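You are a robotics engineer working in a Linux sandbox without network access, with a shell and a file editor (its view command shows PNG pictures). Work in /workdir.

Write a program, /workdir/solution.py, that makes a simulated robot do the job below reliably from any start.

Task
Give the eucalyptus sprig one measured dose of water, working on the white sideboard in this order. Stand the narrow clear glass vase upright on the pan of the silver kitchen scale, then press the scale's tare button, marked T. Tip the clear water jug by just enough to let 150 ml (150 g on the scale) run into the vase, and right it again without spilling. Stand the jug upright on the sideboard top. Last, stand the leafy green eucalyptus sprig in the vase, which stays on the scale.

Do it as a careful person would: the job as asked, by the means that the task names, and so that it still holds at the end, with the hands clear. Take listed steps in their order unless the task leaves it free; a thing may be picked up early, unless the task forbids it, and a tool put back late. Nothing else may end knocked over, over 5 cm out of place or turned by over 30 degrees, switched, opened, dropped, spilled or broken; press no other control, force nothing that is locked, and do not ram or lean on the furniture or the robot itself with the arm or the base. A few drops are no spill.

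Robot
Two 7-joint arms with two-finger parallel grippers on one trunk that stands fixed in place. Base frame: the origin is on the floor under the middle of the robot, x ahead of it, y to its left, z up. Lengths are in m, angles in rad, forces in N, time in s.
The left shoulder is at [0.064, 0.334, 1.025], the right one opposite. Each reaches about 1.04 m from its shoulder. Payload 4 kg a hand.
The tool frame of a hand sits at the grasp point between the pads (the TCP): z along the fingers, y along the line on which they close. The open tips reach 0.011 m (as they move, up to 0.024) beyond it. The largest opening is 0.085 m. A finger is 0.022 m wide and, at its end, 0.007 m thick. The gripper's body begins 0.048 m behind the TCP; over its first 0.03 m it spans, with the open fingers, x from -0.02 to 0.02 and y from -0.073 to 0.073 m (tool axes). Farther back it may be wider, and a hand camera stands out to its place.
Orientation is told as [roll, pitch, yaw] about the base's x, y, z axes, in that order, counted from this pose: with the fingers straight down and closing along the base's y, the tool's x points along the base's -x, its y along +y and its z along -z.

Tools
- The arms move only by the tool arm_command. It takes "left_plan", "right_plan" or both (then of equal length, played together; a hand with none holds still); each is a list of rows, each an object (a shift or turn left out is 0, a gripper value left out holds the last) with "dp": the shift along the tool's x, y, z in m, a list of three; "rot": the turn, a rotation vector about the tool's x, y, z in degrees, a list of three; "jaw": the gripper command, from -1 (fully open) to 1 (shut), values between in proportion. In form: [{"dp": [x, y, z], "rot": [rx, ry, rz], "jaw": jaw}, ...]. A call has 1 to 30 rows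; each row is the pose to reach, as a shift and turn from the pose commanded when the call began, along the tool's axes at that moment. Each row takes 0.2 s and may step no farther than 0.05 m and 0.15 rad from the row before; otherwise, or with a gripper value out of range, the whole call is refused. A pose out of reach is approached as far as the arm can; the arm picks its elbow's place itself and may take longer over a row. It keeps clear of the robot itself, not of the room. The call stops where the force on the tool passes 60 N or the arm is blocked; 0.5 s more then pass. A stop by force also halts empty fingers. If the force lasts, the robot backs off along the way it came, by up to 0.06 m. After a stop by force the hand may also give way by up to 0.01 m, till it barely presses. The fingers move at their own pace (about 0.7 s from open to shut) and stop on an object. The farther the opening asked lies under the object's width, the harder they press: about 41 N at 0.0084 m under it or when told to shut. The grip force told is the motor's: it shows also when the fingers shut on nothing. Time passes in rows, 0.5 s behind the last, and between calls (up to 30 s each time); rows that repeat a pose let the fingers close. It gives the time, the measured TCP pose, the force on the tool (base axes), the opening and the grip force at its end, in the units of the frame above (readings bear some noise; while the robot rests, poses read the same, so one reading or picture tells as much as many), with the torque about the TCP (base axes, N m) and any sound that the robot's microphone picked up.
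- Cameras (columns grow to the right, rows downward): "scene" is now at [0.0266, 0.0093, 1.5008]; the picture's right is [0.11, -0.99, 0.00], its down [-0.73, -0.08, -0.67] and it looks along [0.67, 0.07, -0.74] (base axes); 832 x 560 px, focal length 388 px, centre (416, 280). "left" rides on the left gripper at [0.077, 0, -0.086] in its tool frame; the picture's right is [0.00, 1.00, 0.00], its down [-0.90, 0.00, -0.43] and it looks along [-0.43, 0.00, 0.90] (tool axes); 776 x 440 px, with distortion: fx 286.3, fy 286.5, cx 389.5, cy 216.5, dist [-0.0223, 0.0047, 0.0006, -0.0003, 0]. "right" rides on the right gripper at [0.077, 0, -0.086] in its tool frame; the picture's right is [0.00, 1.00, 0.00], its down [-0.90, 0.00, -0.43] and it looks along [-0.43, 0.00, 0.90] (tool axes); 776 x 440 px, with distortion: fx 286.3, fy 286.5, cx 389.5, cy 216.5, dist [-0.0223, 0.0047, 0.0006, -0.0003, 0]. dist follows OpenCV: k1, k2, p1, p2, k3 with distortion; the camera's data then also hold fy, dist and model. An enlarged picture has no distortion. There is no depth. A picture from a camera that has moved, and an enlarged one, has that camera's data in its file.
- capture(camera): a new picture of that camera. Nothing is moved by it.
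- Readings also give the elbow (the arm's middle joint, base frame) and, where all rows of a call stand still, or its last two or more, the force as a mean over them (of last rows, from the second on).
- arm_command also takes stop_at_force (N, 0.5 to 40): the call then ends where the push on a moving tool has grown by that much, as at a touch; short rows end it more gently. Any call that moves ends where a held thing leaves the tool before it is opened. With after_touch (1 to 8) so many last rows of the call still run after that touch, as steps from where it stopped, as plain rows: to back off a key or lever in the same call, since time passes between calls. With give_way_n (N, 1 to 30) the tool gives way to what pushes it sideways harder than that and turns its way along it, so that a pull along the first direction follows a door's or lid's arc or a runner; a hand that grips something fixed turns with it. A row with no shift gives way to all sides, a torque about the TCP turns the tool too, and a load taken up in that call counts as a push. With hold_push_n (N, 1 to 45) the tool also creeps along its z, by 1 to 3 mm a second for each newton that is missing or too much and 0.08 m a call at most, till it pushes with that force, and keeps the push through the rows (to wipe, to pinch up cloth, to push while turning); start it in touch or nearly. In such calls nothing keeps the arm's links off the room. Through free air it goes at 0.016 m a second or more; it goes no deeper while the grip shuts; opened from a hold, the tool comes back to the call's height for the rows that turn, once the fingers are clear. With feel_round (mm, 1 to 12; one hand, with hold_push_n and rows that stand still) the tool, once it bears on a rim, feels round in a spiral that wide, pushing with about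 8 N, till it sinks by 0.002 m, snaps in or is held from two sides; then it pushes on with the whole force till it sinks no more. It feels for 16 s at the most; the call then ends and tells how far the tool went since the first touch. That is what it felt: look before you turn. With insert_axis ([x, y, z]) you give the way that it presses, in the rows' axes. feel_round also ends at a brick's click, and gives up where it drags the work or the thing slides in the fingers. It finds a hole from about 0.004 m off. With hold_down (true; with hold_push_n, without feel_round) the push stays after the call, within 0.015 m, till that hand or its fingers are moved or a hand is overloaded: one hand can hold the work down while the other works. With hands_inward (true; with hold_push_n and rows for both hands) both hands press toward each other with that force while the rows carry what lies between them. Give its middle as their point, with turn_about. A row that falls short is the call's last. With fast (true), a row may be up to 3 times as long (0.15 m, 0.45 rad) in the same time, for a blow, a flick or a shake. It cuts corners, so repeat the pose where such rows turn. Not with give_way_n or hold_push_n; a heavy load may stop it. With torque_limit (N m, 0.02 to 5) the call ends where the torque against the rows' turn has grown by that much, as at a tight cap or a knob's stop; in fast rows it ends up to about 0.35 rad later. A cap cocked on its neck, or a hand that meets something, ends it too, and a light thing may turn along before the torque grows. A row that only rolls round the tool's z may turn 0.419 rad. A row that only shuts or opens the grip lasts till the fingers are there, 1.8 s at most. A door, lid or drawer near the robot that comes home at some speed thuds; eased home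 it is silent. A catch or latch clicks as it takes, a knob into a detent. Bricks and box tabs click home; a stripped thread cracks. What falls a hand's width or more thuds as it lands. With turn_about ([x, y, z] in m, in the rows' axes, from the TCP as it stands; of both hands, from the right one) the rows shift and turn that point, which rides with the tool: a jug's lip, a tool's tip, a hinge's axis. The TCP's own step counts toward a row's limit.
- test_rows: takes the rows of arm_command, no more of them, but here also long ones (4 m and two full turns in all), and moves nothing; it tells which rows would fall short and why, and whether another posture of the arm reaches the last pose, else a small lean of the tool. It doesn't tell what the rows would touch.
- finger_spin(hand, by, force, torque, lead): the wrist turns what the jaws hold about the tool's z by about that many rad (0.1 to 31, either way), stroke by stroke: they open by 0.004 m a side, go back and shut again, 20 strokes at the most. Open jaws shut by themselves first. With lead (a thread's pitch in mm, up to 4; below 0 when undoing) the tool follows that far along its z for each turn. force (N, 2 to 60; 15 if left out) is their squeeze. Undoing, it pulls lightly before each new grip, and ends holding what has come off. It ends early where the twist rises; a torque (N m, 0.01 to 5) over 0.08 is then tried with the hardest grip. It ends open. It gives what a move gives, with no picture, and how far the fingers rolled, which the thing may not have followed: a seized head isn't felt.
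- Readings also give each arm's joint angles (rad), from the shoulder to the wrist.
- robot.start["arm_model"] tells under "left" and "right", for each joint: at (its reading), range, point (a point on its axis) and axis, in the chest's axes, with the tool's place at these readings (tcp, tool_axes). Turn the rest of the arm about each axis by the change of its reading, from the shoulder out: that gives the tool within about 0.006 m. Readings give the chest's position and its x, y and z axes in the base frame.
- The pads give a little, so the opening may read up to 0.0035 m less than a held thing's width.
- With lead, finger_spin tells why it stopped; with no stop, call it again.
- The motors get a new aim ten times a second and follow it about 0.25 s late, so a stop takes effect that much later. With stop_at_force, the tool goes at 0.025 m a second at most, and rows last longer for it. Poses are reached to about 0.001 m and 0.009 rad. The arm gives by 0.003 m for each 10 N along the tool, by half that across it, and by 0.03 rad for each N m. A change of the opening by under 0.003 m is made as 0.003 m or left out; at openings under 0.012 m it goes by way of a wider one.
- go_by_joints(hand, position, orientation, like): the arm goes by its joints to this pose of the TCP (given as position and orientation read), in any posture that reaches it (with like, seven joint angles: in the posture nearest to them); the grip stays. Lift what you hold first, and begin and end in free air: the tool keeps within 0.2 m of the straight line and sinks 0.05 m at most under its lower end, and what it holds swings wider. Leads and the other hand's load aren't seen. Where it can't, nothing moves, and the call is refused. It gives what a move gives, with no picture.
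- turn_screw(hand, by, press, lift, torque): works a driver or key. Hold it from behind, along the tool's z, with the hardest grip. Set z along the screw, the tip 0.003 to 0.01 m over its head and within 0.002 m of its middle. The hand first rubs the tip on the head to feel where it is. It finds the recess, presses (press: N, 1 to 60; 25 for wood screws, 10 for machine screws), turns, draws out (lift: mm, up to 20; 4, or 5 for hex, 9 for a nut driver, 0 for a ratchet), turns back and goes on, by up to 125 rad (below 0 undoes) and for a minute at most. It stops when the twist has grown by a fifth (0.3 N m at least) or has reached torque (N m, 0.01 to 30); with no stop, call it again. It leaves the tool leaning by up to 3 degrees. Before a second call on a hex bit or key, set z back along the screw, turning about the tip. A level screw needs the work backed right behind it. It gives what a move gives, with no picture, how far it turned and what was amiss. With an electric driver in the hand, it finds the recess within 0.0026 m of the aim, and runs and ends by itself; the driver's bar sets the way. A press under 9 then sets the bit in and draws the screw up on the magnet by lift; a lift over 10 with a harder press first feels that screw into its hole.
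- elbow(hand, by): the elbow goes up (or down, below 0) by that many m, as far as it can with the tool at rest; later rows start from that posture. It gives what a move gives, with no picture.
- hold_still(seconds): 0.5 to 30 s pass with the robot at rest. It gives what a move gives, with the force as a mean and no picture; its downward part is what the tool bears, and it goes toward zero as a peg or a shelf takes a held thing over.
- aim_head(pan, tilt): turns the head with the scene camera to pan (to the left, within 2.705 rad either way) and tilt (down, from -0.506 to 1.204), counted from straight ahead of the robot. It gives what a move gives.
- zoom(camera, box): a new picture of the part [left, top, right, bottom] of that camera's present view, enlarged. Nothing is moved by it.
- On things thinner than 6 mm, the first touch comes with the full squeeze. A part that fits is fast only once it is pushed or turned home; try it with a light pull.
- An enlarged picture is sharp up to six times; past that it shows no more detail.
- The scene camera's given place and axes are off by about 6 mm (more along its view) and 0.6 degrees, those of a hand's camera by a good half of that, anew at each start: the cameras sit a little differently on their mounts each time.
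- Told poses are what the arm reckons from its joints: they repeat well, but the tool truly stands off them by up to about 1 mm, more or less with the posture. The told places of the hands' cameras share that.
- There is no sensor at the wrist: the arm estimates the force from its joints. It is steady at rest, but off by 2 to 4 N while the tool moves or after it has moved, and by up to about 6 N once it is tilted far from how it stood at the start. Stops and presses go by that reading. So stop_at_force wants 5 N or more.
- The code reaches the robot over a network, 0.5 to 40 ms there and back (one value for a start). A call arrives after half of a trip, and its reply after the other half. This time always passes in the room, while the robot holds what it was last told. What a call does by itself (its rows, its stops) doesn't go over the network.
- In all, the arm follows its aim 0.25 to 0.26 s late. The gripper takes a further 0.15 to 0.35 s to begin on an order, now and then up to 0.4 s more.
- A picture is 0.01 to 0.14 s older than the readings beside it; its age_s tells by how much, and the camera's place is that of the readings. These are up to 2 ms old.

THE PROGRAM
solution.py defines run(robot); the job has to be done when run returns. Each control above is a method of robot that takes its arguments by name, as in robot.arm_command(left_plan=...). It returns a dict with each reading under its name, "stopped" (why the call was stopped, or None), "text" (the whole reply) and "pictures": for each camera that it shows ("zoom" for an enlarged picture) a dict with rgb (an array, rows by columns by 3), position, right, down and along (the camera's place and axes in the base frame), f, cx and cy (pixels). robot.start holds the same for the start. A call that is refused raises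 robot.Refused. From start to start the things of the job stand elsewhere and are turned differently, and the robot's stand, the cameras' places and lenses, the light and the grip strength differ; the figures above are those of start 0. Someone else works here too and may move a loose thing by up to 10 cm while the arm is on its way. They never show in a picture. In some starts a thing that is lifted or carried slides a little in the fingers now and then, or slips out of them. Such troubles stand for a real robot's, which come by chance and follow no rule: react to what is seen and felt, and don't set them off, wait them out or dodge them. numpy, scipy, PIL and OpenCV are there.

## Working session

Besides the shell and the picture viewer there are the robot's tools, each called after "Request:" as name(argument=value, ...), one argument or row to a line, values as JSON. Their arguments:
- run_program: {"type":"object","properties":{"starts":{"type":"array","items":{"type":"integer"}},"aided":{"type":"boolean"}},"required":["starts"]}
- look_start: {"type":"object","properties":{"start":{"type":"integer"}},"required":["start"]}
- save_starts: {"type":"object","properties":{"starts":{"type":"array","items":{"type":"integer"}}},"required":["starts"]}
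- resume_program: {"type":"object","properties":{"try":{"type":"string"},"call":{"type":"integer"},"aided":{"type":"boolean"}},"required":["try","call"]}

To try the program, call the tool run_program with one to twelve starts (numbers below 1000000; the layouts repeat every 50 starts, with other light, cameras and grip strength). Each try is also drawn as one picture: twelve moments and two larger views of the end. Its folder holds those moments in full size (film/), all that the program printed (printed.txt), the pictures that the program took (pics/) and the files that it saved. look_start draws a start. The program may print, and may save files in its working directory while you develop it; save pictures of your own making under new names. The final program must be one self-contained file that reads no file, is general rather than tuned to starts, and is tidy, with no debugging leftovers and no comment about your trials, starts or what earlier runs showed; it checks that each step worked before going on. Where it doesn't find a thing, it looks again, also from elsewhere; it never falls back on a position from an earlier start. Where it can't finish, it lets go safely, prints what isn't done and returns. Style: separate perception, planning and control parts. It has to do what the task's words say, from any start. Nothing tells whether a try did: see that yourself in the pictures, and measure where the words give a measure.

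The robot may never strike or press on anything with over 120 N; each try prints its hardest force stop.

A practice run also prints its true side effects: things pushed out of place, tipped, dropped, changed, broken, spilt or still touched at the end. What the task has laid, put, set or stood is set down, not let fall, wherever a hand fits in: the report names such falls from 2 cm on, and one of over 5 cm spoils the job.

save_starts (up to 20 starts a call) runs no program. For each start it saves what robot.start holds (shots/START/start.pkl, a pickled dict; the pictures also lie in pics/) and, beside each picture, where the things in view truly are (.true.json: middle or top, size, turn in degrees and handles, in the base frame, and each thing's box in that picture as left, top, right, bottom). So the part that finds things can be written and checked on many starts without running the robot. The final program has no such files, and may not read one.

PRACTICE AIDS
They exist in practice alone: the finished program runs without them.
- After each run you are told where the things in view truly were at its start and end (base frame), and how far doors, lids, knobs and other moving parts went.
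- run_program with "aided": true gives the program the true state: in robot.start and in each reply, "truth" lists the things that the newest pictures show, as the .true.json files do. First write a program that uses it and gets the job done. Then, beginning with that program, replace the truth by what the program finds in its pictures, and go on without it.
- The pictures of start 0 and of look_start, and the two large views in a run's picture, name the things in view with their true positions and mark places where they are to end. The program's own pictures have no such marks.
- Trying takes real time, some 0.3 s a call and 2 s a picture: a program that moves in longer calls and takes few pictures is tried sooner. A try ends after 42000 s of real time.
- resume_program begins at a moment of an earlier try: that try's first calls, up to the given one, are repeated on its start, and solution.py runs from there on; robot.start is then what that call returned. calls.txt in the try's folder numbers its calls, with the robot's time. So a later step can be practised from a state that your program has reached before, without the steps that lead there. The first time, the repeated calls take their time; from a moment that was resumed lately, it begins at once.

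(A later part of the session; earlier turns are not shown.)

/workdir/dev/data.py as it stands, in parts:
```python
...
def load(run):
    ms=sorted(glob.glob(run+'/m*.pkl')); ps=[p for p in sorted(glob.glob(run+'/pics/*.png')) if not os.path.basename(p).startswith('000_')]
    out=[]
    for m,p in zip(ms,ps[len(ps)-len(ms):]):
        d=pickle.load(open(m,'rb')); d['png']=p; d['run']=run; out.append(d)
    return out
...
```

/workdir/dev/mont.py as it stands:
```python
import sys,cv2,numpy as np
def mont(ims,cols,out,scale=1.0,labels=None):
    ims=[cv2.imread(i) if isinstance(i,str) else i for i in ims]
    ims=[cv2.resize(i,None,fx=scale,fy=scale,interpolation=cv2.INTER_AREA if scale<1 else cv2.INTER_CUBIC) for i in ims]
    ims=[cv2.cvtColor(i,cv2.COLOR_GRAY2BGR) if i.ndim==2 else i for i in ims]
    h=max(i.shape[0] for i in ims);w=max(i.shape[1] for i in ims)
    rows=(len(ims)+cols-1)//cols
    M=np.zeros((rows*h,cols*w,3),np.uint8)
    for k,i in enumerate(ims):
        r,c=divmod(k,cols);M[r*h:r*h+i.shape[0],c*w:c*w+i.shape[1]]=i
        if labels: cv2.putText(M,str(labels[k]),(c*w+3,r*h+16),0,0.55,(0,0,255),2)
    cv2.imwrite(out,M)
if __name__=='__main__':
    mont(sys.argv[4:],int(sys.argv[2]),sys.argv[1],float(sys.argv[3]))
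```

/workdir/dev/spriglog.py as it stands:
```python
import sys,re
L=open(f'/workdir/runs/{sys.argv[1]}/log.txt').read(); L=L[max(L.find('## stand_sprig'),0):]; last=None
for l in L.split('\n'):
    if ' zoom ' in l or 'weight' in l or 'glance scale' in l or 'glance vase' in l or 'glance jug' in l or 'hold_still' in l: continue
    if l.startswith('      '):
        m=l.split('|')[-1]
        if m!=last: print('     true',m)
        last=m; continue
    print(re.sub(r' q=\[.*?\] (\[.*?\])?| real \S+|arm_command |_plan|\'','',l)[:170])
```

View /workdir/dev/v/m.png

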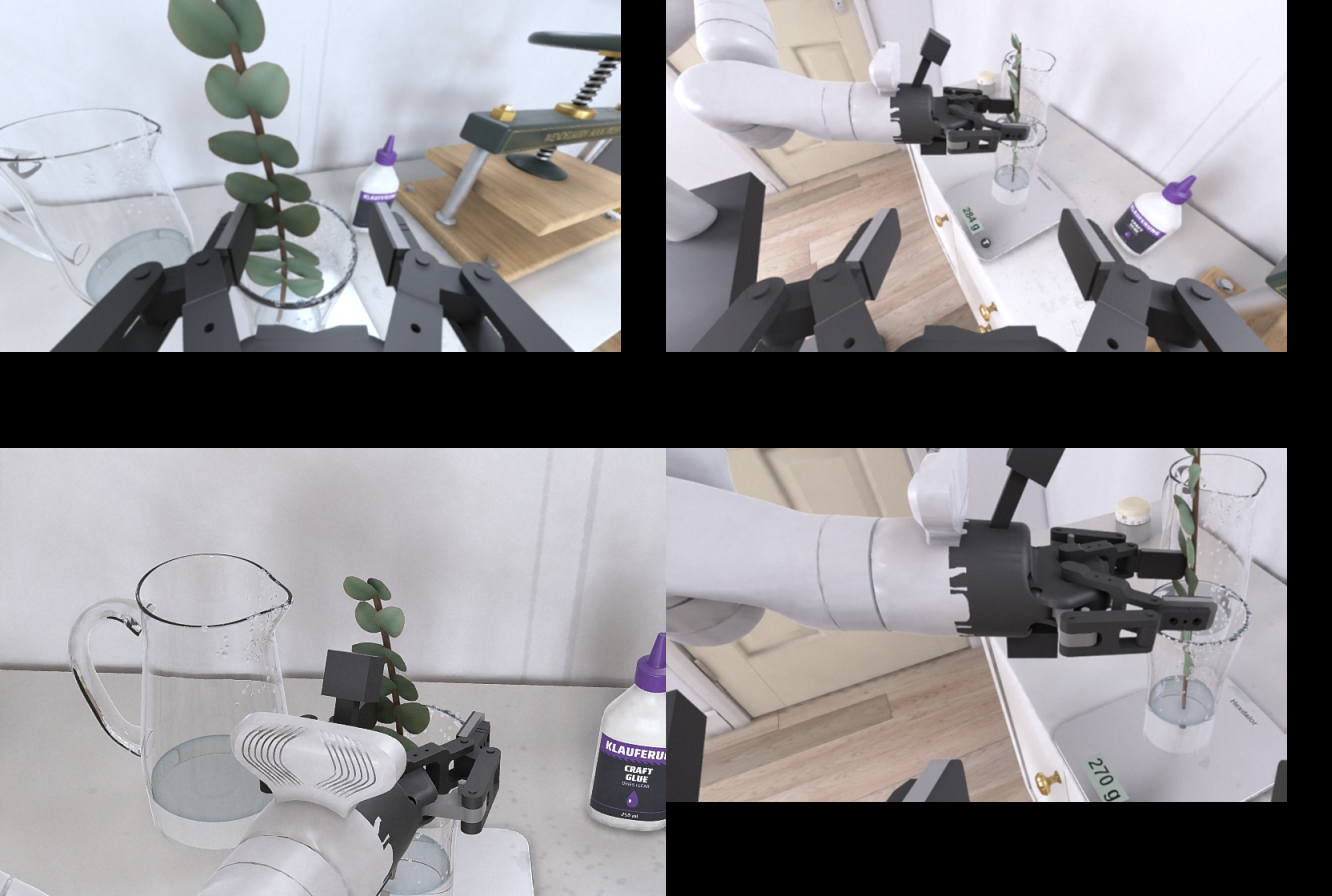

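```bash
cd /workdir && cat src/2_arm.py && cat dev/trace.py dev/build.sh dev/xbuild.sh
```

```text
# ======================================================================================
# Planning: the arm
# ======================================================================================

REST = np.array([-0.35, -0.3, 0.0, 1.9, 0.0, 0.7, 0.0])    # clear of the head camera's view
LOOKOUT = np.array([0.25, *REST[1:]])                      # the same, swung inward
SHOULDER_STRENGTH = 34.0        # N m; under more, the arm sinks
WRIST_BACK = 0.31               # from the TCP to the wrist joint
WRIST_REACH = (0.265, 0.727)    # from the shoulder
WIDE = 0.085                    # the largest opening
POURING_GRIP = tool_pose(HANDLE, -90, 0)    # in the jug's frame


def hand_balls(opening):
    """Balls (x, y, z, radius) in the tool frame that cover fingers, camera and wrist."""
    half = opening / 2
    side = [(0, half + 0.004, 0.005, 0.012), (0, half + 0.012, -0.025, 0.016),
            (0, 0.036 + 0.4 * half, -0.06, 0.022), (0.055, 0.025, -0.15, 0.025)]
    middle = [(0, 0, -0.105, 0.043), (0.085, 0, -0.105, 0.03), (0, 0, -0.16, 0.047),
              (0, 0, -0.23, 0.047), (0, 0, -WRIST_BACK, 0.065)]
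    return np.array(side + [(x, -y, z, r) for x, y, z, r in side] + middle)


@dataclass
class Space:
    """What the arm has to keep off."""
    wall: float
    posts: list = ()            # x, y, radius and height of each
    balls: list = ()            # x, y, z and radius of each
    clutter: KDTree = None
    top: float = TOP

    def gaps(self, points, radii):
        """The gaps between each set of balls and the top, the wall and each thing in the way."""
        distances = [points[..., 2] - self.top, self.wall - points[..., 0]]
        for x, y, radius, height in self.posts:
            beside = length(points[..., :2] - (x, y)) - radius
            above = points[..., 2] - height
            corner = np.hypot(np.maximum(beside, 0), np.maximum(above, 0))
            distances.append(corner + np.minimum(np.maximum(beside, above), 0))
        distances += [length(points - ball[:3]) - ball[3] for ball in self.balls]
        gaps = [distance - radii for distance in distances]
        if self.clutter is not None:    # its map errs on the large side, so it counts less
            distance = self.clutter.query(points, distance_upper_bound=0.14)[0]
            gaps.append((distance - radii) / 2 + 0.024)
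        return np.stack(gaps, -1).min(-2)

    def clearance(self, points, radii):
        return self.gaps(points, radii).min(-1)

    def way(self, start, goal, balls):
        """Tool poses from start to goal; they bend toward the robot where that gives room."""
        def worth(bend):
            poses = [start, *moved(blend(start, goal, (0.15, 0.85)), -bend * X), goal]
            passed = np.vstack([blend(first, second, np.linspace(0.2, 0.8, 5))
                                for first, second in zip(poses, poses[1:])])
            room = self.clearance(place(passed, balls[:, :3]), balls[:, 3]).min()
            return min(room, 0.04) - 0.1 * bend, poses[1:]
        return max(map(worth, np.arange(0, 0.09, 0.02)), key=lambda pair: pair[0])[1]


@dataclass
class Plan:
    """Tool poses to pass, by name and in order, and the posture in which to begin."""
    poses: dict
    cost: float = 0.0
    loaded: tuple = ()          # names of the poses in which the hand bears the jug
    posture: np.ndarray = None

    def __getitem__(self, name):
        return self.poses[name]

    def following(self, motion):
        return replace(self, poses={name: motion @ pose for name, pose in self.poses.items()})


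class Arm:
    """Kinematics of one arm; every method works on a stack of postures."""

    def __init__(self, start, side):
        model = start["arm_model"][side]
        chest = make_pose(start["chest position"])
        chest[:3, :3] = np.transpose(start["chest axes"])
        self.at = np.array(model["at"])
        self.low, self.high = np.transpose(model["range"])
        self.points = place(chest, model["point"])
        self.axes = np.array(model["axis"]) @ chest[:3, :3].T
        self.axes /= length(self.axes)[:, None]
        tool = make_pose(model["tcp"])
        tool[:3, :3] = np.transpose(model["tool_axes"])
        self.tool = make_pose(origin_of(chest @ tool), turn_of(chest @ tool))
        self.shoulder = self.points[1]
        self.seeds = np.array([
            [0.3 * swing, 0.7, swing, 1.5, twist, bend, roll] for swing, twist, bend, roll
            in itertools.product(np.linspace(-1.5, 1.5, 9), (-1.6, 0, 1.6), (-1, 1), (-1.5, 1.5))])

    def forward(self, postures):
        """Tool poses, and a point on and the direction of each joint's axis."""
        frame, points, axes = np.tile(np.eye(4), (len(postures), 1, 1)), [], []
        for point, axis, angle in zip(self.points, self.axes, (postures - self.at).T):
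            points.append(place(frame, point))
            axes.append(frame[:, :3, :3] @ axis)
            frame = frame @ turn_about(point, np.degrees(angle)[:, None] * axis)
        return frame @ self.tool, np.stack(points, 1), np.stack(axes, 1)

    def solve(self, postures, targets, rounds):
        """Take postures to the target poses by the least joint motion; tell which arrive."""
        for _ in range(rounds):
            tools, points, axes = self.forward(postures)
            error = np.hstack([origin_of(targets) - origin_of(tools),
                               0.3 * np.radians(turn_of(targets @ inverse(tools)))])
            effect = np.dstack([np.cross(axes, origin_of(tools)[:, None] - points), 0.3 * axes])
            damped = effect.transpose(0, 2, 1) @ effect + 2e-4 * np.eye(6)
            step = (effect @ np.linalg.solve(damped, error[..., None]))[..., 0]
            postures = postures + step / np.maximum(1, np.abs(step).max(1)[:, None] / 0.4)
        return postures, length(error) < 0.003

    def spare_reach(self, tools):
        """How far each tool pose lies within the arm's reach."""
        reach = length(origin_of(backed(tools, WRIST_BACK)) - self.shoulder)
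        return np.minimum(reach - WRIST_REACH[0], WRIST_REACH[1] - reach)

    def shoulder_torque(self, postures):
        """Gravity's torque on the shoulder while the hand holds the jug for pouring."""
        tools, points, axes = self.forward(postures)
        shoulder, elbow, wrist = points[:, 1], points[:, 3], points[:, 5]
        load = place(inverse(POURING_GRIP), JUG_CENTRE)
        moment = (19.4 * (elbow - shoulder) + 29.3 * (wrist - shoulder) + 3.15 * tools[:, :3, 2]
                  + JUG_WEIGHT * (place(tools, load) - shoulder))
        return np.abs((np.cross(moment, Z) * axes[:, 1]).sum(1))

    def gaps(self, postures, space, balls=None):
        """The gaps of the links to the trunk and to all in the way, and of any balls given."""
        tools, points, _ = self.forward(postures)
        elbow, wrist = points[:, 3], points[:, 5]
        links = np.stack([elbow, (elbow + wrist) / 2, wrist], 1)
        gaps = [length(links[..., :2]).min(1) - 0.2, space.gaps(links, 0.07)]
        if balls is not None:
            gaps.append(space.gaps(place(tools, balls[:, :3]), balls[:, 3]))
        return np.column_stack(gaps)

    def strain(self, postures, space):
        """Cost of postures near a joint's end, near things or with a low elbow."""
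        spare = np.minimum(postures - self.low, self.high - postures).min(1)
        room = self.gaps(postures, space).min(1)
        cost = (8 * np.maximum(0.3 - spare, 0) + 40 * np.maximum(0.05 - room, 0)
                + 3 * np.maximum(postures[:, 1] - 1.3, 0))
        return np.where((spare > 0.04) & (room > 0.01), cost, np.inf)

    def choose(self, plans, now, space, balls):
        """The best of the plans that the arm can follow, with its posture; None if none."""
        ranked, things = [], replace(space, top=-np.inf)    # the plans mind the top themselves
        for plan in plans:
            poses = np.array(list(plan.poses.values()))
            room = things.clearance(place(poses, balls[:, :3]), balls[:, 3]).min()
            if min(self.spare_reach(poses).min(), room) > 0:
                ranked.append(replace(plan, cost=plan.cost + 100 * max(0.03 - room, 0)))
        ranked.sort(key=lambda plan: plan.cost)
        for first in range(0, min(len(ranked), 48), 12):
            best = self._best_followed(ranked[first:first + 12], now, space)
            if best:
                return best
        return None

    def _best_followed(self, plans, now, space):
        seeds = np.vstack([self.seeds, now])
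        owner = np.repeat(np.arange(len(plans)), len(seeds))
        names = list(plans[0].poses)
        begins, arrived = self.solve(np.tile(seeds, (len(plans), 1)),
                                     np.array([plan[names[0]] for plan in plans])[owner], 25)
        begins = np.radians(wrapped(np.degrees(begins)))
        usable = np.flatnonzero(arrived & np.isfinite(self.strain(begins, space)))
        if not len(usable):
            return None
        kinds = np.column_stack([owner, np.round(begins / 0.25)])[usable]
        usable = usable[np.unique(kinds, axis=0, return_index=True)[1]]
        owner, begins = owner[usable], begins[usable]
        postures, strain, torque = begins, self.strain(begins, space), np.zeros(len(begins))
        for before, name in zip(names, names[1:]):
            way = np.array([blend(plan[before], plan[name], (0.25, 0.5, 0.75, 1))
                            for plan in plans])
            for targets in way[owner].transpose(1, 0, 2, 3):
                postures, arrived = self.solve(postures, targets, 4)
                strain = np.maximum(strain, np.where(arrived, self.strain(postures, space), np.inf))
            if name in plans[0].loaded:
                torque = np.maximum(torque, self.shoulder_torque(postures))
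        cost = (np.array([plan.cost for plan in plans])[owner] + strain
                + 0.15 * np.abs(begins - now).sum(1) + 0.1 * np.abs(postures - begins).sum(1)
                + 0.6 * np.maximum(torque - (SHOULDER_STRENGTH - 4), 0))
        cost[torque > SHOULDER_STRENGTH] = np.inf
        best = np.argmin(cost)
        if not np.isfinite(cost[best]):
            return None
        return replace(plans[owner[best]], posture=begins[best], cost=cost[best])

    def route(self, start, goal, space, balls):
        """Postures that lead from start to goal through free air, in short swings."""
        chance = np.random.default_rng(0)
        vias = start + chance.uniform(size=(300, 7)) * (goal - start)
        vias[:, :4] += chance.uniform(size=(300, 1)) * (REST[:4] - vias[:, :4])
        vias = np.clip(vias + chance.normal(0, 0.2, vias.shape), self.low + 0.1, self.high - 0.1)
        vias = vias[np.argsort(length(vias - start) + length(vias - goal))]
        ways = [np.array([start, goal]), *(np.array([start, via, goal]) for via in vias)]
        for (room, growth), way in itertools.product(((0.05, 0.06), (0.03, 0)), ways):
            if self._is_free(way, space, balls, room, growth):
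                return [stage for ends in zip(way, way[1:]) for stage in self._swings(*ends)]
        raise Trouble("there is no free way for the arm")

    def _is_free(self, way, space, balls, room, growth):
        """Whether each gap is this roomy, or grows by so much a rad from a tighter end."""
        postures = np.linspace(way[:-1], way[1:], 30, axis=1).reshape(-1, 7)
        gaps = self.gaps(postures, space, balls)
        from_ends = np.abs(postures[:, None] - postures[[0, -1]]).max(-1, keepdims=True)
        wanted = (gaps[[0, -1]] - 0.006 + growth * from_ends).min(1)
        return np.all(gaps >= np.minimum(wanted, room))

    def _swings(self, start, goal):
        """Split a swing till the tool keeps close to a straight line in each part."""
        way = origin_of(self.forward(np.linspace(start, goal, 12))[0])
        bulge = length(way - np.linspace(way[0], way[-1], 12)).max()
        if bulge < 0.12 and way[:, 2].min() > min(way[0, 2], way[-1, 2]) - 0.025:
            return [goal]
        middle = (start + goal) / 2
        return self._swings(start, middle) + self._swings(middle, goal)


# ---- dev only
_run=run
def _f(p): return 'None' if p is None else f"{(origin_of(p)*1000).round().astype(int).tolist()} y{heading_of(p[:3,0]):.0f} t{tilt_of(p):.1f}"
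def run(robot):
    robot=Rec(robot); W=lambda t:(robot.log.write(t+'\n'),robot.log.flush())
    def wrap(cls,name,before=None,after=None):
        f=getattr(cls,name)
        def g(self,*a,**k):
            if before: before(self,*a,**k)
            try: r=f(self,*a,**k)
            except Exception as e:
                if not hasattr(e,'seen'): W(f'!! {name}: {e!r}')
                e.seen=1; raise
            if after: after(r,self,*a,**k)
            return r
        setattr(cls,name,g)
    tag=lambda t:setattr(robot,'tag',t)
    for n in ('look_round stand_vase tare ready_jug turn_jug slide_jug lift_jug let_water_run pour stand_jug stand_sprig drag_sprig push_sprig watch let_go').split():
        if hasattr(Job,n): wrap(Job,n,(lambda n:lambda s,*a,**k:W(f'## {n} call {robot.n}'))(n))
    wrap(Sight,'glance',lambda s,sh,c,r:tag(sh.name),lambda r,s,sh,c,re:W(f'  > glance {sh.name} {c.name} {re} {_f(r)} r={getattr(sh,"rating",0):.2f}'))
    def cg(r,s,h):
        if r is None: return W(f'  > held {h.load.name} None r={getattr(h.load,"rating",0):.2f}')
        x=f' lip-mouth {((place(r,LIP)-s.world.mouth())*1000).round()} tip {tipping_of(r):.1f} inhand {(place(POURING_GRIP@h.grip,HANDLE)*1000-HANDLE*1000).round()} {turn_of(POURING_GRIP@h.grip).round(1)}' if h.load is JUG else f' end-mouth {((place(r,STEM[0])-s.world.mouth())*1000).round()} inhand {(origin_of(h.grip)*1000).round()} {(place(h.grip,STEM[0])*1000).round()}' if h.load is SPRIG else f' inhand {(origin_of(h.grip)*1000).round()}'
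        W(f'  > held {h.load.name} {_f(r)} r={getattr(h.load,"rating",0):.2f}'+x)
    wrap(Sight,'check_grip',lambda s,h:tag('held'),cg)
    wrap(Sight,'weight',lambda s:tag('weight'),lambda r,s:W(f'  > weight {r} t={robot.st["time"]}'))
    wrap(Sight,'survey',lambda s,*a:tag('survey'),lambda r,s,*a:W(f'  > survey wall {s.world.wall:.3f},{s.world.left_end:.3f} '+' '.join(str((c.correction*1000).round(1)) for c in (s.head,s.left,s.right))))
    wrap(Job,'best',None,lambda r,s,*a,**k:W(f'  > plan {r and (list(r.poses)[-2:],round(float(r.cost),1),r.posture.round(2).tolist())}'))
    wrap(Job,'tip_by',lambda s,a,sh=0:W(f'  > tip_by {a:.2f} {np.round(sh,3)}'))
    _run(robot)
cd /workdir; if [ "$1" = final ]; then cat src/[0-9]*.py | grep -v "self.rating = rating" > solution.py; else cat src/[0-9]*.py dev/wrap.py dev/trace.py > solution.py; fi; python3 -c "import runpy; runpy.run_path('solution.py')"; wc -l solution.py
cd /workdir; cat src/[0-9]*.py dev/wrap.py dev/resume.py $1 dev/trace.py > solution.py; python3 -c "import runpy; runpy.run_path('solution.py')"
```

```bash
cd /workdir && cat dev/resume.py; cat /tmp/x.py; python3 dev/spriglog.py 038_start89 | cut -c1-200 | head -120
```

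```text
# ---- dev only: build a Job at a resumed moment
def resumed(robot, wall):
    robot.start['pictures']={s:robot.capture(camera=s)['pictures'][s] for s in('left','right')}
    job=Job(robot); w=job.world; w.wall=wall; w.clutter=KDTree([[3,3,3.]])
    for sh in (VASE,JUG,SCALE,SPRIG):
        try: w.poses[sh]=true_pose(robot.truth,sh.name)
        except KeyError: print('no',sh.name)
    return job
def run(robot):
    for c in ('left','right','scene'): robot.capture(camera=c)
    robot.zoom(camera='scene',box=[316,180,516,315])
    robot.zoom(camera='right',box=[100,60,500,287])
## stand_sprig call 279
## watch call 279
280 t=203.6 {right: 1} p=[0.6911, -0.2378, 1.108] w=0.0853 g=0.0 F=[-1.6, 1.2, -2.1]  
     true  sprig [0.949, 0.22, 0.828] y-95.0 t0
  > plan ([watch], 0.0, [-0.92, 1.05, -1.41, 1.44, 0.01, 0.66, 1.16])
  > plan None
  > plan None
## push_sprig call 286
287 t=209.8 {left: 1} p=[0.6194, 0.1961, 1.0854] w=0.0 g=25.1 F=[-0.4, -2.7, -0.6]  
  > plan ([shifted, clear], 4.6, [0.17, 1.12, 0.91, 0.71, 1.89, -1.0, -2.37])
288 t=214.1 go_by_joints {hand: left} p=[0.9023, 0.1735, 1.3282] w=0.0 g=25.1 F=[0.0, -3.1, -1.4]  
289 t=216.7 go_by_joints {hand: left} p=[0.924, 0.3296, 0.9559] w=0.0 g=25.4 F=[0.0, -0.9, -0.7]  
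  > glance sprig left 0.03 [951, 131, 827] y-84 t0.0 r=0.44
  > glance sprig left 0.03 [951, 132, 827] y-84 t0.0 r=0.44
293 t=220.1 {left: 6} p=[0.9632, 0.3232, 0.8868] w=0.0 g=25.2 F=[-0.8, -0.8, -1.1]  
     true  sprig [0.996, 0.271, 0.828] y-97.0 t0
  > glance sprig left 0.02 None r=0.17
  > glance sprig scene 0.02 None r=0.20
  > glance sprig right 0.02 None r=0.23
297 t=223.1 {left: 6} p=[0.9327, 0.331, 0.955] w=0.0 g=25.2 F=[0.7, -0.5, -2.2]  
     true  sprig [1.005, 0.282, 0.828] y-97.0 t0
  > glance sprig left 0.02 None r=0.22
  > glance sprig scene 0.02 None r=0.22
  > glance sprig right 0.02 None r=0.23
  > plan ([shifted, clear], 3.9, [0.14, 1.14, 0.92, 0.63, 1.89, -1.02, -2.42])
  > glance sprig left 0.03 None r=0.22
  > glance sprig left 0.14 [1006, 194, 827] y-85 t0.0 r=0.54
  > glance sprig left 0.03 [1006, 194, 827] y-85 t0.0 r=0.55
  > plan ([shifted, clear], 6.1, [-0.01, 1.07, 0.21, 0.86, 2.47, -0.31, -2.58])
304 t=227.7 go_by_joints {hand: left} p=[0.9253, 0.4302, 0.9859] w=0.0 g=25.3 F=[2.3, -1.8, -0.8]  
305 t=229.3 go_by_joints {hand: left} p=[0.9753, 0.383, 0.9426] w=0.0 g=25.4 F=[1.0, -2.8, -0.8]  
  > glance sprig left 0.03 [1006, 192, 827] y-85 t0.0 r=0.38
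308 t=232.4 {left: 6} p=[1.0161, 0.3818, 0.8858] w=0.0 g=25.6 F=[-0.9, -0.6, 0.6]  
  > glance sprig left 0.02 None r=0.25
  > glance sprig scene 0.02 [999, 190, 827] y-83 t0.0 r=0.49
311 t=235.5 {left: 11, stop_at_force: 10} p=[1.0159, 0.3812, 0.844] w=0.0 g=25.1 F=[-2.0, -2.1, -0.8]  
312 t=240.4 {left: 21, stop_at_force: 10} p=[0.9191, 0.3704, 0.8447] w=0.0 g=25.2 F=[0.4, -2.0, -3.4]  
     true  sprig [0.969, 0.278, 0.828] y-86.0 t0
313 t=245.1 {left: 21, stop_at_force: 10} p=[0.8423, 0.3085, 0.8437] w=0.0 g=25.4 F=[1.6, -2.7, -1.5]  
314 t=245.8 {left: 1} p=[0.8424, 0.3087, 0.8438] w=0.0 g=25.6 F=[1.7, -2.4, -1.5]  
315 t=247.7 {left: 6} p=[0.8425, 0.3085, 0.9044] w=0.0 g=25.6 F=[-0.1, -2.6, -1.8]  
  > glance sprig left 0.03 [983, 193, 827] y-75 t0.0 r=0.56
  > glance sprig left 0.03 [983, 193, 827] y-75 t0.0 r=0.55
  > plan None
  > plan None
## push_sprig call 317
318 t=251.6 {left: 1} p=[0.8425, 0.3087, 0.904] w=0.0 g=25.2 F=[-0.1, -2.7, -1.9]  
  > plan ([shifted, clear], 4.4, [-0.1, 0.92, -0.02, 1.18, 2.52, -0.1, -2.46])
319 t=254.1 go_by_joints {hand: left} p=[0.9183, 0.3832, 0.9433] w=0.0 g=25.2 F=[0.2, -2.3, 0.6]  
  > glance sprig left 0.03 [986, 192, 827] y-75 t0.0 r=0.43
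  > glance sprig left 0.03 [986, 191, 827] y-75 t0.0 r=0.43
323 t=258.1 {left: 6} p=[0.961, 0.3821, 0.885] w=0.0 g=25.1 F=[1.0, -1.5, 0.4]  
  > glance sprig left 0.02 None r=0.30
  > glance sprig scene 0.02 [979, 189, 827] y-72 t0.0 r=0.45
326 t=261.3 {left: 11, stop_at_force: 10} p=[0.9613, 0.3823, 0.844] w=0.0 g=24.9 F=[0.2, -1.9, -0.4]  
327 t=266.0 {left: 17, stop_at_force: 10} p=[0.8857, 0.3628, 0.8441] w=0.0 g=25.3 F=[-0.9, -2.8, -0.7]  
     true  sprig [0.957, 0.276, 0.828] y-82.0 t0
328 t=269.7 {left: 16, stop_at_force: 10} p=[0.8276, 0.3174, 0.8442] w=0.0 g=25.6 F=[0.1, -1.5, -0.8]  
329 t=270.4 {left: 1} p=[0.8275, 0.3176, 0.8441] w=0.0 g=25.2 F=[0.1, -1.6, -0.9]  
330 t=272.1 {left: 6} p=[0.8272, 0.3172, 0.9045] w=0.0 g=25.1 F=[0.5, -1.9, -2.4]  
  > glance sprig left 0.03 [978, 193, 827] y-70 t0.0 r=0.56
  > glance sprig left 0.03 [977, 192, 827] y-70 t0.0 r=0.55
  > plan None
  > plan None
## push_sprig call 332
333 t=275.7 {left: 1} p=[0.8271, 0.317, 0.9043] w=0.0 g=24.8 F=[0.3, -2.1, -2.4]  
  > plan ([shifted, clear], 4.0, [-0.14, 0.88, -0.1, 1.28, 2.55, -0.04, -2.44])
334 t=277.9 go_by_joints {hand: left} p=[0.8969, 0.3812, 0.9426] w=0.0 g=25.6 F=[-0.1, -1.1, -0.9]  
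  > glance sprig left 0.03 [980, 193, 827] y-70 t0.0 r=0.44
  > glance sprig left 0.03 [980, 193, 827] y-70 t0.0 r=0.44
338 t=281.1 {left: 6} p=[0.9404, 0.3824, 0.8846] w=0.0 g=24.9 F=[-0.2, -2.4, -1.2]  
  > glance sprig left 0.02 None r=0.32
  > glance sprig scene 0.02 [972, 186, 827] y-68 t0.0 r=0.45
  > glance sprig right 0.02 [986, 195, 827] y-70 t0.0 r=0.48
342 t=284.4 {left: 11, stop_at_force: 10} p=[0.9403, 0.3827, 0.8454] w=0.0 g=25.5 F=[1.1, -1.9, -0.6]  
343 t=288.3 {left: 17, stop_at_force: 10} p=[0.8663, 0.358, 0.8442] w=0.0 g=24.9 F=[-0.1, -2.2, -0.4]  
     true  sprig [0.951, 0.274, 0.828] y-77.0 t0
344 t=292.0 {left: 16, stop_at_force: 10} p=[0.8119, 0.3071, 0.8447] w=0.0 g=25.1 F=[-0.7, -2.4, -0.8]  
345 t=292.7 {left: 1} p=[0.8121, 0.3074, 0.8447] w=0.0 g=25.7 F=[-0.5, -2.3, -0.8]  
346 t=294.4 {left: 6} p=[0.8114, 0.3074, 0.905] w=0.0 g=25.1 F=[0.5, -1.5, -1.1]  
  > glance sprig left 0.03 [978, 192, 827] y-66 t0.0 r=0.55
  > glance sprig left 0.03 [977, 193, 827] y-66 t0.0 r=0.55
  > plan None
  > plan ([shifted, clear], 7.6, [-0.38, 1.17, -0.39, 0.78, 2.49, -0.83, -1.68])
## drag_sprig call 348
349 t=298.8 {left: 1} p=[0.8114, 0.3076, 0.9049] w=0.0802 g=0.0 F=[0.5, -1.4, -1.1]  
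  > plan ([shifted, clear], 7.6, [-0.38, 1.17, -0.39, 0.78, 2.49, -0.83, -1.68])
350 t=305.6 go_by_joints {hand: left} p=[0.8912, 0.3169, 0.9149] w=0.0802 g=0.0 F=[1.5, -0.3, -2.3]  
  > glance sprig left 0.03 [980, 194, 827] y-66 t0.0 r=0.55
353 t=309.2 {left: 5} p=[0.9165, 0.2951, 0.8729] w=0.0802 g=0.1 F=[-0.6, 0.8, -0.8]  
  > glance sprig left 0.02 None r=0.49
  > glance sprig scene 0.02 None r=0.28
  > glance sprig right 0.02 None r=0.34
357 t=311.1 {left: 5} p=[0.8937, 0.3185, 0.9149] w=0.0802 g=0.1 F=[0.6, -0.8, -3.0]  
  > glance sprig left 0.02 [980, 195, 827] y-66 t0.0 r=0.55
  > plan ([shifted, clear], 8.0, [-0.37, 1.17, -0.35, 0.76, 2.45, -0.85, -1.67])
359 t=314.6 go_by_joints {hand: left} p=[0.8935, 0.3185, 0.9156] w=0.0802 g=0.1 F=[0.6, -1.0, -3.2]  
  > glance sprig left 0.03 [980, 194, 827] y-66 t0.0 r=0.55
362 t=317.4 {left: 5} p=[0.9172, 0.2941, 0.8718] w=0.0802 g=0.1 F=[0.8, -0.5, -3.6]  
363 t=320.3 {left: 12, stop_at_force: 10} p=[0.9449, 0.2649, 0.8433] w=0.0802 g=0.0 F=[1.7, 0.1, -2.7]  
364 t=321.6 {left: 1} p=[0.9448, 0.2649, 0.8432] w=0.0585 g=0.0 F=[1.7, 0.2, -2.5]  
     true  sprig [0.949, 0.272, 0.828] y-77.0 t0
365 t=322.8 {left: 1} p=[0.9448, 0.2649, 0.8434] w=0.0571 g=18.6 F=[1.6, 0.4, -2.7]  
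366 t=328.5 {left: 22} p=[0.7655, 0.3219, 0.8456] w=0.0571 g=19.2 F=[0.0, -0.4, -2.0]  
     true  sprig [0.765, 0.33, 0.83] y-47.0 t0
367 t=329.8 {left: 1} p=[0.7655, 0.3219, 0.8456] w=0.0799 g=0.1 F=[-0.1, -0.5, -1.9]  
     true  sprig [0.765, 0.33, 0.828] y-47.0 t0
368 t=331.9 {left: 8} p=[0.6922, 0.3415, 0.8953] w=0.0799 g=0.0 F=[-0.7, -0.1, -2.2]  
  > glance sprig left 0.03 [832, 275, 827] y-35 t0.0 r=0.56
  > glance sprig left 0.03 [832, 275, 827] y-35 t0.0 r=0.55
  > plan ([grip, lifted], 2.5, [-0.28, 1.12, -1.13, 0.6, 0.85, 1.42, 0.35])
371 t=333.6 {left: 1} p=[0.6926, 0.3414, 0.8951] w=0.0639 g=0.0 F=[-0.6, -0.1, -2.3]  
  > plan ([grip, lifted], 2.5, [-0.28, 1.12, -1.13, 0.6, 0.85, 1.42, 0.35])
372 t=336.7 go_by_joints {hand: left} p=[0.6926, 0.6998, 1.1114] w=0.0639 g=0.0 F=[-1.7, -3.1, 0.9]  
373 t=340.4 go_by_joints {hand: left} p=[0.7957, 0.2998, 0.9695] w=0.0639 g=0.1 F=[0.9, 0.3, -0.6]  
  > glance sprig left 0.03 [834, 276, 827] y-36 t0.0 r=0.56
376 t=343.8 {left: 7} p=[0.8177, 0.2872, 0.893] w=0.0639 g=0.1 F=[-0.5, 0.1, -0.2]  
  > glance sprig left 0.02 None r=0.33
  > glance sprig scene 0.02 [820, 272, 827] y-35 t0.0 r=0.51
  > glance sprig right 0.02 None r=0.28
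```

```bash
cd /workdir && ls runs/038_start89 | grep -v pkl | head; cat dev/wrap.py; cat dev/tagged.py; grep -n "survey wall" runs/038_start89/log.txt; python3 - <<'E'
import pickle,glob
fs=sorted(glob.glob('runs/038_start89/*.pkl'))
print(len(fs),fs[:3])
d=pickle.load(open(fs[0],'rb')); print(type(d), d.keys() if isinstance(d,dict) else len(d))
E
```

```text
calls.txt
film
film.png
log.txt
pics
printed.txt
solution.py
# ---- dev only
import pickle as _pk, time as _tm, json as _js
class Rec:
    def __init__(s, robot):
        s._r=robot; s.start=dict(robot.start); s.Refused=robot.Refused; s.n=0; s.st=dict(robot.start); s.log=open('log.txt','w'); s.tag=''
        if 'arm_model' not in s.start: s.start['arm_model']=_pk.load(open('/workdir/shots/0/start.pkl','rb'))['arm_model']
        s.truth={}
    def __getattr__(s,name):
        def call(**kw):
            t=_tm.time()
            try: d=getattr(s._r,name)(**kw)
            except s.Refused as e:
                s.log.write(f'REFUSED {name} {e} {str(kw)[:300]}\n'); s.log.flush(); raise
            s.n+=1; s.st.update(d)
            for th in d.get('truth') or []: s.truth[th['name']]=th
            if d.get('pictures'):
                p=dict(list(d['pictures'].values())[0]); p.pop('rgb')
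                _pk.dump({'pic':p,'camera':kw.get('camera'),'kind':name,'truth':dict(s.truth),'tag':s.tag,'st':{k:v for k,v in s.st.items() if k not in('pictures','text','truth','arm_model')}},open('m%03d.pkl'%(s.n+1),'wb'))
                s.log.write(f"{s.n} {name} {kw} {s.tag} real {_tm.time()-t:.1f}\n")
            else:
                h='right' if 'right_plan' in kw or kw.get('hand')=='right' else 'left'
                o={k:(len(v) if k.endswith('plan') else v) for k,v in kw.items() if k not in('position','orientation','like')}
                like=np.round(kw['like'],2).tolist() if 'like' in kw else ''
                s.log.write(f"{s.n} t={d['time']} {name} {o} p={d[h+'_position']} q={np.round(d[h+'_joint angles'],2).tolist()} {like} w={d[h+'_gripper_width']} g={d[h+'_gripper_force']} F={d[h+'_force']} {[l for l in d['text'].split(chr(10)) if 'heard' in l] or ''} {d['stopped'] or ''} real {_tm.time()-t:.1f}\n")
                if s.truth: s.log.write('      '+' | '.join(f"{n.split()[-1]} {s.truth[n]['centre']} y{s.truth[n]['yaw']} t{s.truth[n]['tilt']}" for n in ('glass vase','water jug','eucalyptus sprig') if n in s.truth)+'\n')
            s.log.flush()
            return d
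        return call
def true_pose(T,what):
    if what=='vase': t=T['glass vase']; return make_pose(np.array(t['centre'])-.08*Z)
    if what=='scale': t=T['kitchen scale pan']; return make_pose(t['top'],(t['yaw']+90)*Z)
    if what=='jug': t=T['water jug']; return make_pose(np.array(t['centre'])-.105*Z-.0235*toward(t['yaw']),t['yaw']*Z)
    if what=='sprig': t=T['eucalyptus sprig']; return make_pose(np.array(t['centre'])-.001*Z,t['yaw']*Z)@make_pose((.0624,.006,0),12*Z)@make_pose((.026,.002,0))
exec(open('/workdir/dev/data.py').read())
# tagged.py run tag slice cols scale
run='/workdir/runs/'+sys.argv[1]
D=[d for d in load(run) if d['tag']==sys.argv[2] or sys.argv[2]=='*']
sel=eval('D['+sys.argv[3]+']'); sel=sel if isinstance(sel,list) else [sel]
print([(d['camera'],os.path.basename(d['png'])[:3],d['st']['time']) for d in sel])
os.system(f'python3 dev/mont.py dev/v/w.png {sys.argv[4]} {sys.argv[5]} '+' '.join(d['png'] for d in sel))
49:  > survey wall 1.084,0.442 [-6.8 -2.9  3.6] [2.3 0.9 2.8] [ 1.2 -1.4 -3. ]
215 ['runs/038_start89/m003.pkl', 'runs/038_start89/m011.pkl', 'runs/038_start89/m012.pkl']
<class 'dict'> dict_keys(['pic', 'camera', 'kind', 'truth', 'tag', 'st'])
```

```bash
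cd /workdir && python3 - <<'E'
import pickle,glob
fs=sorted(glob.glob('runs/038_start89/*.pkl'))
last=None
for f in fs:
    d=pickle.load(open(f,'rb'))
    t=[(n,{k:v for k,v in th.items() if k in('centre','size','yaw','tilt','top','value')}) for n,th in d['truth'].items() if 'timer' in n]
    if str(t)!=last: print(f,t); last=str(t)
print([ (n,th.get('centre'),th.get('size')) for n,th in d['truth'].items()])
E
python3 dev/mont.py dev/v/m.png 2 0.8 runs/038_start89/pics/31[01]_zoom.png runs/038_start89/pics/32[56]_zoom.png
```

```text
runs/038_start89/m003.pkl []
runs/038_start89/m086.pkl [('kitchen timer', {'centre': [1.048, 0.35, 0.837], 'size': [0.062, 0.062, 0.034], 'yaw': 180.0, 'tilt': 0})]
runs/038_start89/m310.pkl [('kitchen timer', {'centre': [1.05, 0.348, 0.837], 'size': [0.062, 0.062, 0.034], 'yaw': 180.0, 'tilt': 0})]
runs/038_start89/m317.pkl [('kitchen timer', {'centre': [1.053, 0.345, 0.837], 'size': [0.062, 0.062, 0.034], 'yaw': 179.0, 'tilt': 0})]
[('glass vase', [0.852, -0.076, 0.918], [0.085, 0.085, 0.16]), ('kitchen scale pan', None, [0.146, 0.14]), ('water jug', [0.726, 0.129, 0.925], [0.175, 0.119, 0.21]), ('sideboard top', None, [1.24, 0.428]), ('eucalyptus sprig', [0.875, -0.075, 0.977], [0.273, 0.083, 0.016]), ('press wheel', [0.85, -0.555, 1.114], None), ('kitchen scale tare button', [0.762, -0.135, 0.839], None), ('press platen', [0.85, -0.55, 0.925], None), ('kitchen scale', [0.848, -0.08, 0.829], [0.17, 0.22, 0.018]), ('glue bottle', [0.998, -0.25, 0.907], [0.066, 0.042, 0.175]), ('top sideboard drawer', [0.794, -0.2, 0.646], None), ('dial', [1.053, 0.345, 0.868], None), ('kitchen timer', [1.053, 0.345, 0.837], [0.062, 0.062, 0.034]), ('left sideboard door', [0.663, 0.226, 0.435], None)][ WARN:0@0.025] global loadsave.cpp:275 findDecoder imread_('runs/038_start89/pics/32[56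]_zoom.png'): can't open/read file: check file path/integrity
Traceback (most recent call last):
  File "/workdir/dev/mont.py", line 14, in <module>
    mont(sys.argv[4:],int(sys.argv[2]),sys.argv[1],float(sys.argv[3]))
    ~~~~^^^^^^^^^^^^^^^^^^^^^^^^^^^^^^^^^^^^^^^^^^^^^^^^^^^^^^^^^^^^^^
  File "/workdir/dev/mont.py", line 4, in mont
    ims=[cv2.resize(i,None,fx=scale,fy=scale,interpolation=cv2.INTER_AREA if scale<1 else cv2.INTER_CUBIC) for i in ims]
         ~~~~~~~~~~^^^^^^^^^^^^^^^^^^^^^^^^^^^^^^^^^^^^^^^^^^^^^^^^^^^^^^^^^^^^^^^^^^^^^^^^^^^^^^^^^^^^^^^
cv2.error: OpenCV(4.12.0) /io/opencv/modules/imgproc/src/resize.cpp:4208: error: (-215:Assertion failed) !ssize.empty() in function 'resize'
```

View /workdir/dev/v/m.png

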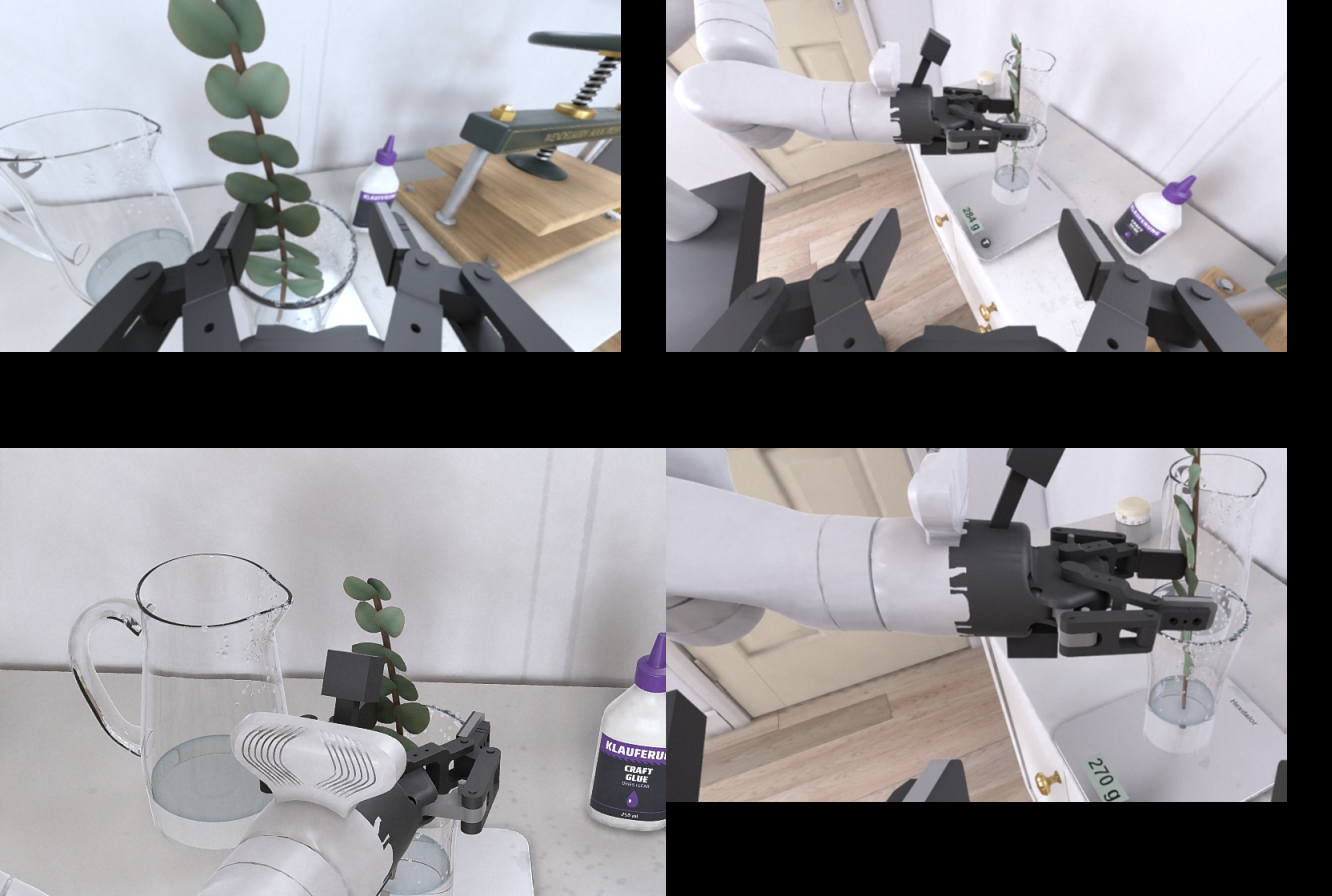

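```bash
cd /workdir && cat dev/data.py && ls runs/038_start89/pics | grep png | tail -70 | head -40 | tr '\n' ' '; python3 - <<'E'
exec(open('/workdir/dev/data.py').read())
D=[d for d in load('/workdir/runs/038_start89') if 228<d['st']['time']<249]
print([(d['camera'],d['png'][-12:],d['st']['time']) for d in D])
os.system('python3 dev/mont.py dev/v/t89.png 2 0.8 '+' '.join(d['png'] for d in D[:4]))
E
```

```text
import sys,glob,pickle,json,os,time
sys.path.insert(0,'/workdir/dev')
for f in sorted(glob.glob('/workdir/src/[0-4]*.py')): exec(compile(open(f).read(),f,'exec'))
exec(open('/workdir/dev/wrap.py').read())
from mont import mont
def load(run):
    ms=sorted(glob.glob(run+'/m*.pkl')); ps=[p for p in sorted(glob.glob(run+'/pics/*.png')) if not os.path.basename(p).startswith('000_')]
    out=[]
    for m,p in zip(ms,ps[len(ps)-len(ms):]):
        d=pickle.load(open(m,'rb')); d['png']=p; d['run']=run; out.append(d)
    return out
def pic(d):
    p=dict(d['pic']); p['rgb']=cv2.imread(d['png'])[...,::-1].copy(); return p
RUNS=sorted(glob.glob('/workdir/runs/012_*')+glob.glob('/workdir/runs/013_*'))
def pick(camera,kind,tag,runs=None):
    return [d for r in (runs or RUNS) for d in load(r) if (d['camera'],d['kind'],d['tag'])==(camera,kind,tag)]
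def undist(p):
    p=dict(p)
    if p.get('dist') is not None:
        K=np.array([[p['f'],0,p['cx']-.5],[0,p['fy'],p['cy']-.5],[0,0,1]]); K2=K.copy(); K2[1,1]=p['f']
        p['rgb']=cv2.undistort(p['rgb'],K,np.array(p['dist'],float),None,K2); p['dist']=None
    return p
def toolpose(st,side):
    return make_pose(st[side+'_position'],Rotation.from_euler('xyz',st[side+'_orientation']).as_rotvec(degrees=True))@make_pose(turn=180*Y)
def pads(tip=.011,back=-.0265,half=.0425,w=.011):
    out=[]
    for s in (-1,1):
        a=[strokes_along(np.array(c)*(1,s,1),n) for c,n in (([(w,half+.001,back),(w,half+.001,tip-.003)],8),([(w-.003,half,tip),(.003-w,half,tip)],8),([(-w,half,tip-.004),(-w,half,back)],8),([(w,half+.0065,back),(w,half+.0015,back)],4))]
        a=np.vstack(a); out.append(a if s>0 else a[::-1])
    return np.vstack(out)
_st=pickle.load(open('/workdir/shots/0/start.pkl','rb'))
MOUNT={s:inverse(toolpose(_st,s))@camera_pose(_st['pictures'][s]) for s in('left','right')}
_c={}
def corr(run,side):
    if side=='scene': return np.zeros(3)
    if (run,side) not in _c:
        d=pick(side,'capture','rest',[run])[0]; p=undist(pic(d)); T=camera_pose(p)@inverse(MOUNT[side]); v=View(p,origin_of(T)); g=np.arange(-.012,.0121,.002)
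        b=best_of(edge(v,-v.light,pads(),.001,.2),T@make_pose(lattice(g,g,g))); b,r=refine(edge(v,-v.light,pads(),.0004,.2),b,.0015,0)
        _c[run,side]=(origin_of(T)-origin_of(b))@v.pose[:3,:3]
    return _c[run,side]
def view(d,point): return View(undist(pic(d)),point,corr(d['run'],d['camera']))
def rectify(v,pose,xr,yr,res=.00025,grid=.01):
    a=np.arange(xr[0],xr[1],res); b=np.arange(yr[1],yr[0],-res)
    P=place(pose,np.stack([*np.meshgrid(a,b),np.zeros((len(b),len(a)))],-1).reshape(-1,3)).reshape(len(b),len(a),3)
    im=np.clip(np.exp(sample(v.colours,v.project(P)))-10,0,255).astype(np.uint8)[...,::-1].copy()
    if grid:
        for x in np.arange(np.ceil(xr[0]/grid),xr[1]/grid):
            U=int(round((x*grid-xr[0])/res))
            if x%2==0: cv2.putText(im,'%d'%round(x*grid*1000),(U-10,12),0,0.4,(0,0,255),1)
            for y in np.arange(np.ceil(yr[0]/grid),yr[1]/grid):
                V=int(round((yr[1]-y*grid)/res)); cv2.circle(im,(U,V),1,(0,0,255) if (x%5==0 or y%5==0) else (255,0,0),-1)
                if y%2==0: cv2.putText(im,'%d'%round(y*grid*1000),(0,V+4),0,0.4,(0,0,255),1)
    return im
def draw(v,*sets):
    im=np.clip(np.exp(v.colours)-10,0,255).astype(np.uint8)[...,::-1].copy()
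    for P,c in zip(sets,[(0,0,255),(0,200,0),(255,0,0),(0,200,255)]):
        for u in v.project(P): cv2.circle(im,(int(u.real*8),int(u.imag*8)),10,c,-1,cv2.LINE_AA,3)
    return im
275_zoom.png 276_zoom.png 278_zoom.png 281_zoom.png 283_zoom.png 285_zoom.png 286_zoom.png 287_zoom.png 288_zoom.png 289_zoom.png 290_zoom.png 291_zoom.png 292_zoom.png 293_zoom.png 294_zoom.png 297_zoom.png 305_zoom.png 306_zoom.png 308_zoom.png 309_zoom.png 311_zoom.png 313_zoom.png 319_zoom.png 320_zoom.png 322_zoom.png 323_zoom.png 324_zoom.png 327_zoom.png 328_zoom.png 329_zoom.png 330_zoom.png 331_zoom.png 332_zoom.png 336_zoom.png 338_zoom.png 339_zoom.png 346_zoom.png 347_zoom.png 352_zoom.png 353_zoom.png [('left', '336_zoom.png', 230.4), ('left', '338_zoom.png', 232.4), ('scene', '339_zoom.png', 232.4), ('left', '346_zoom.png', 247.7), ('left', '347_zoom.png', 247.7)]
```

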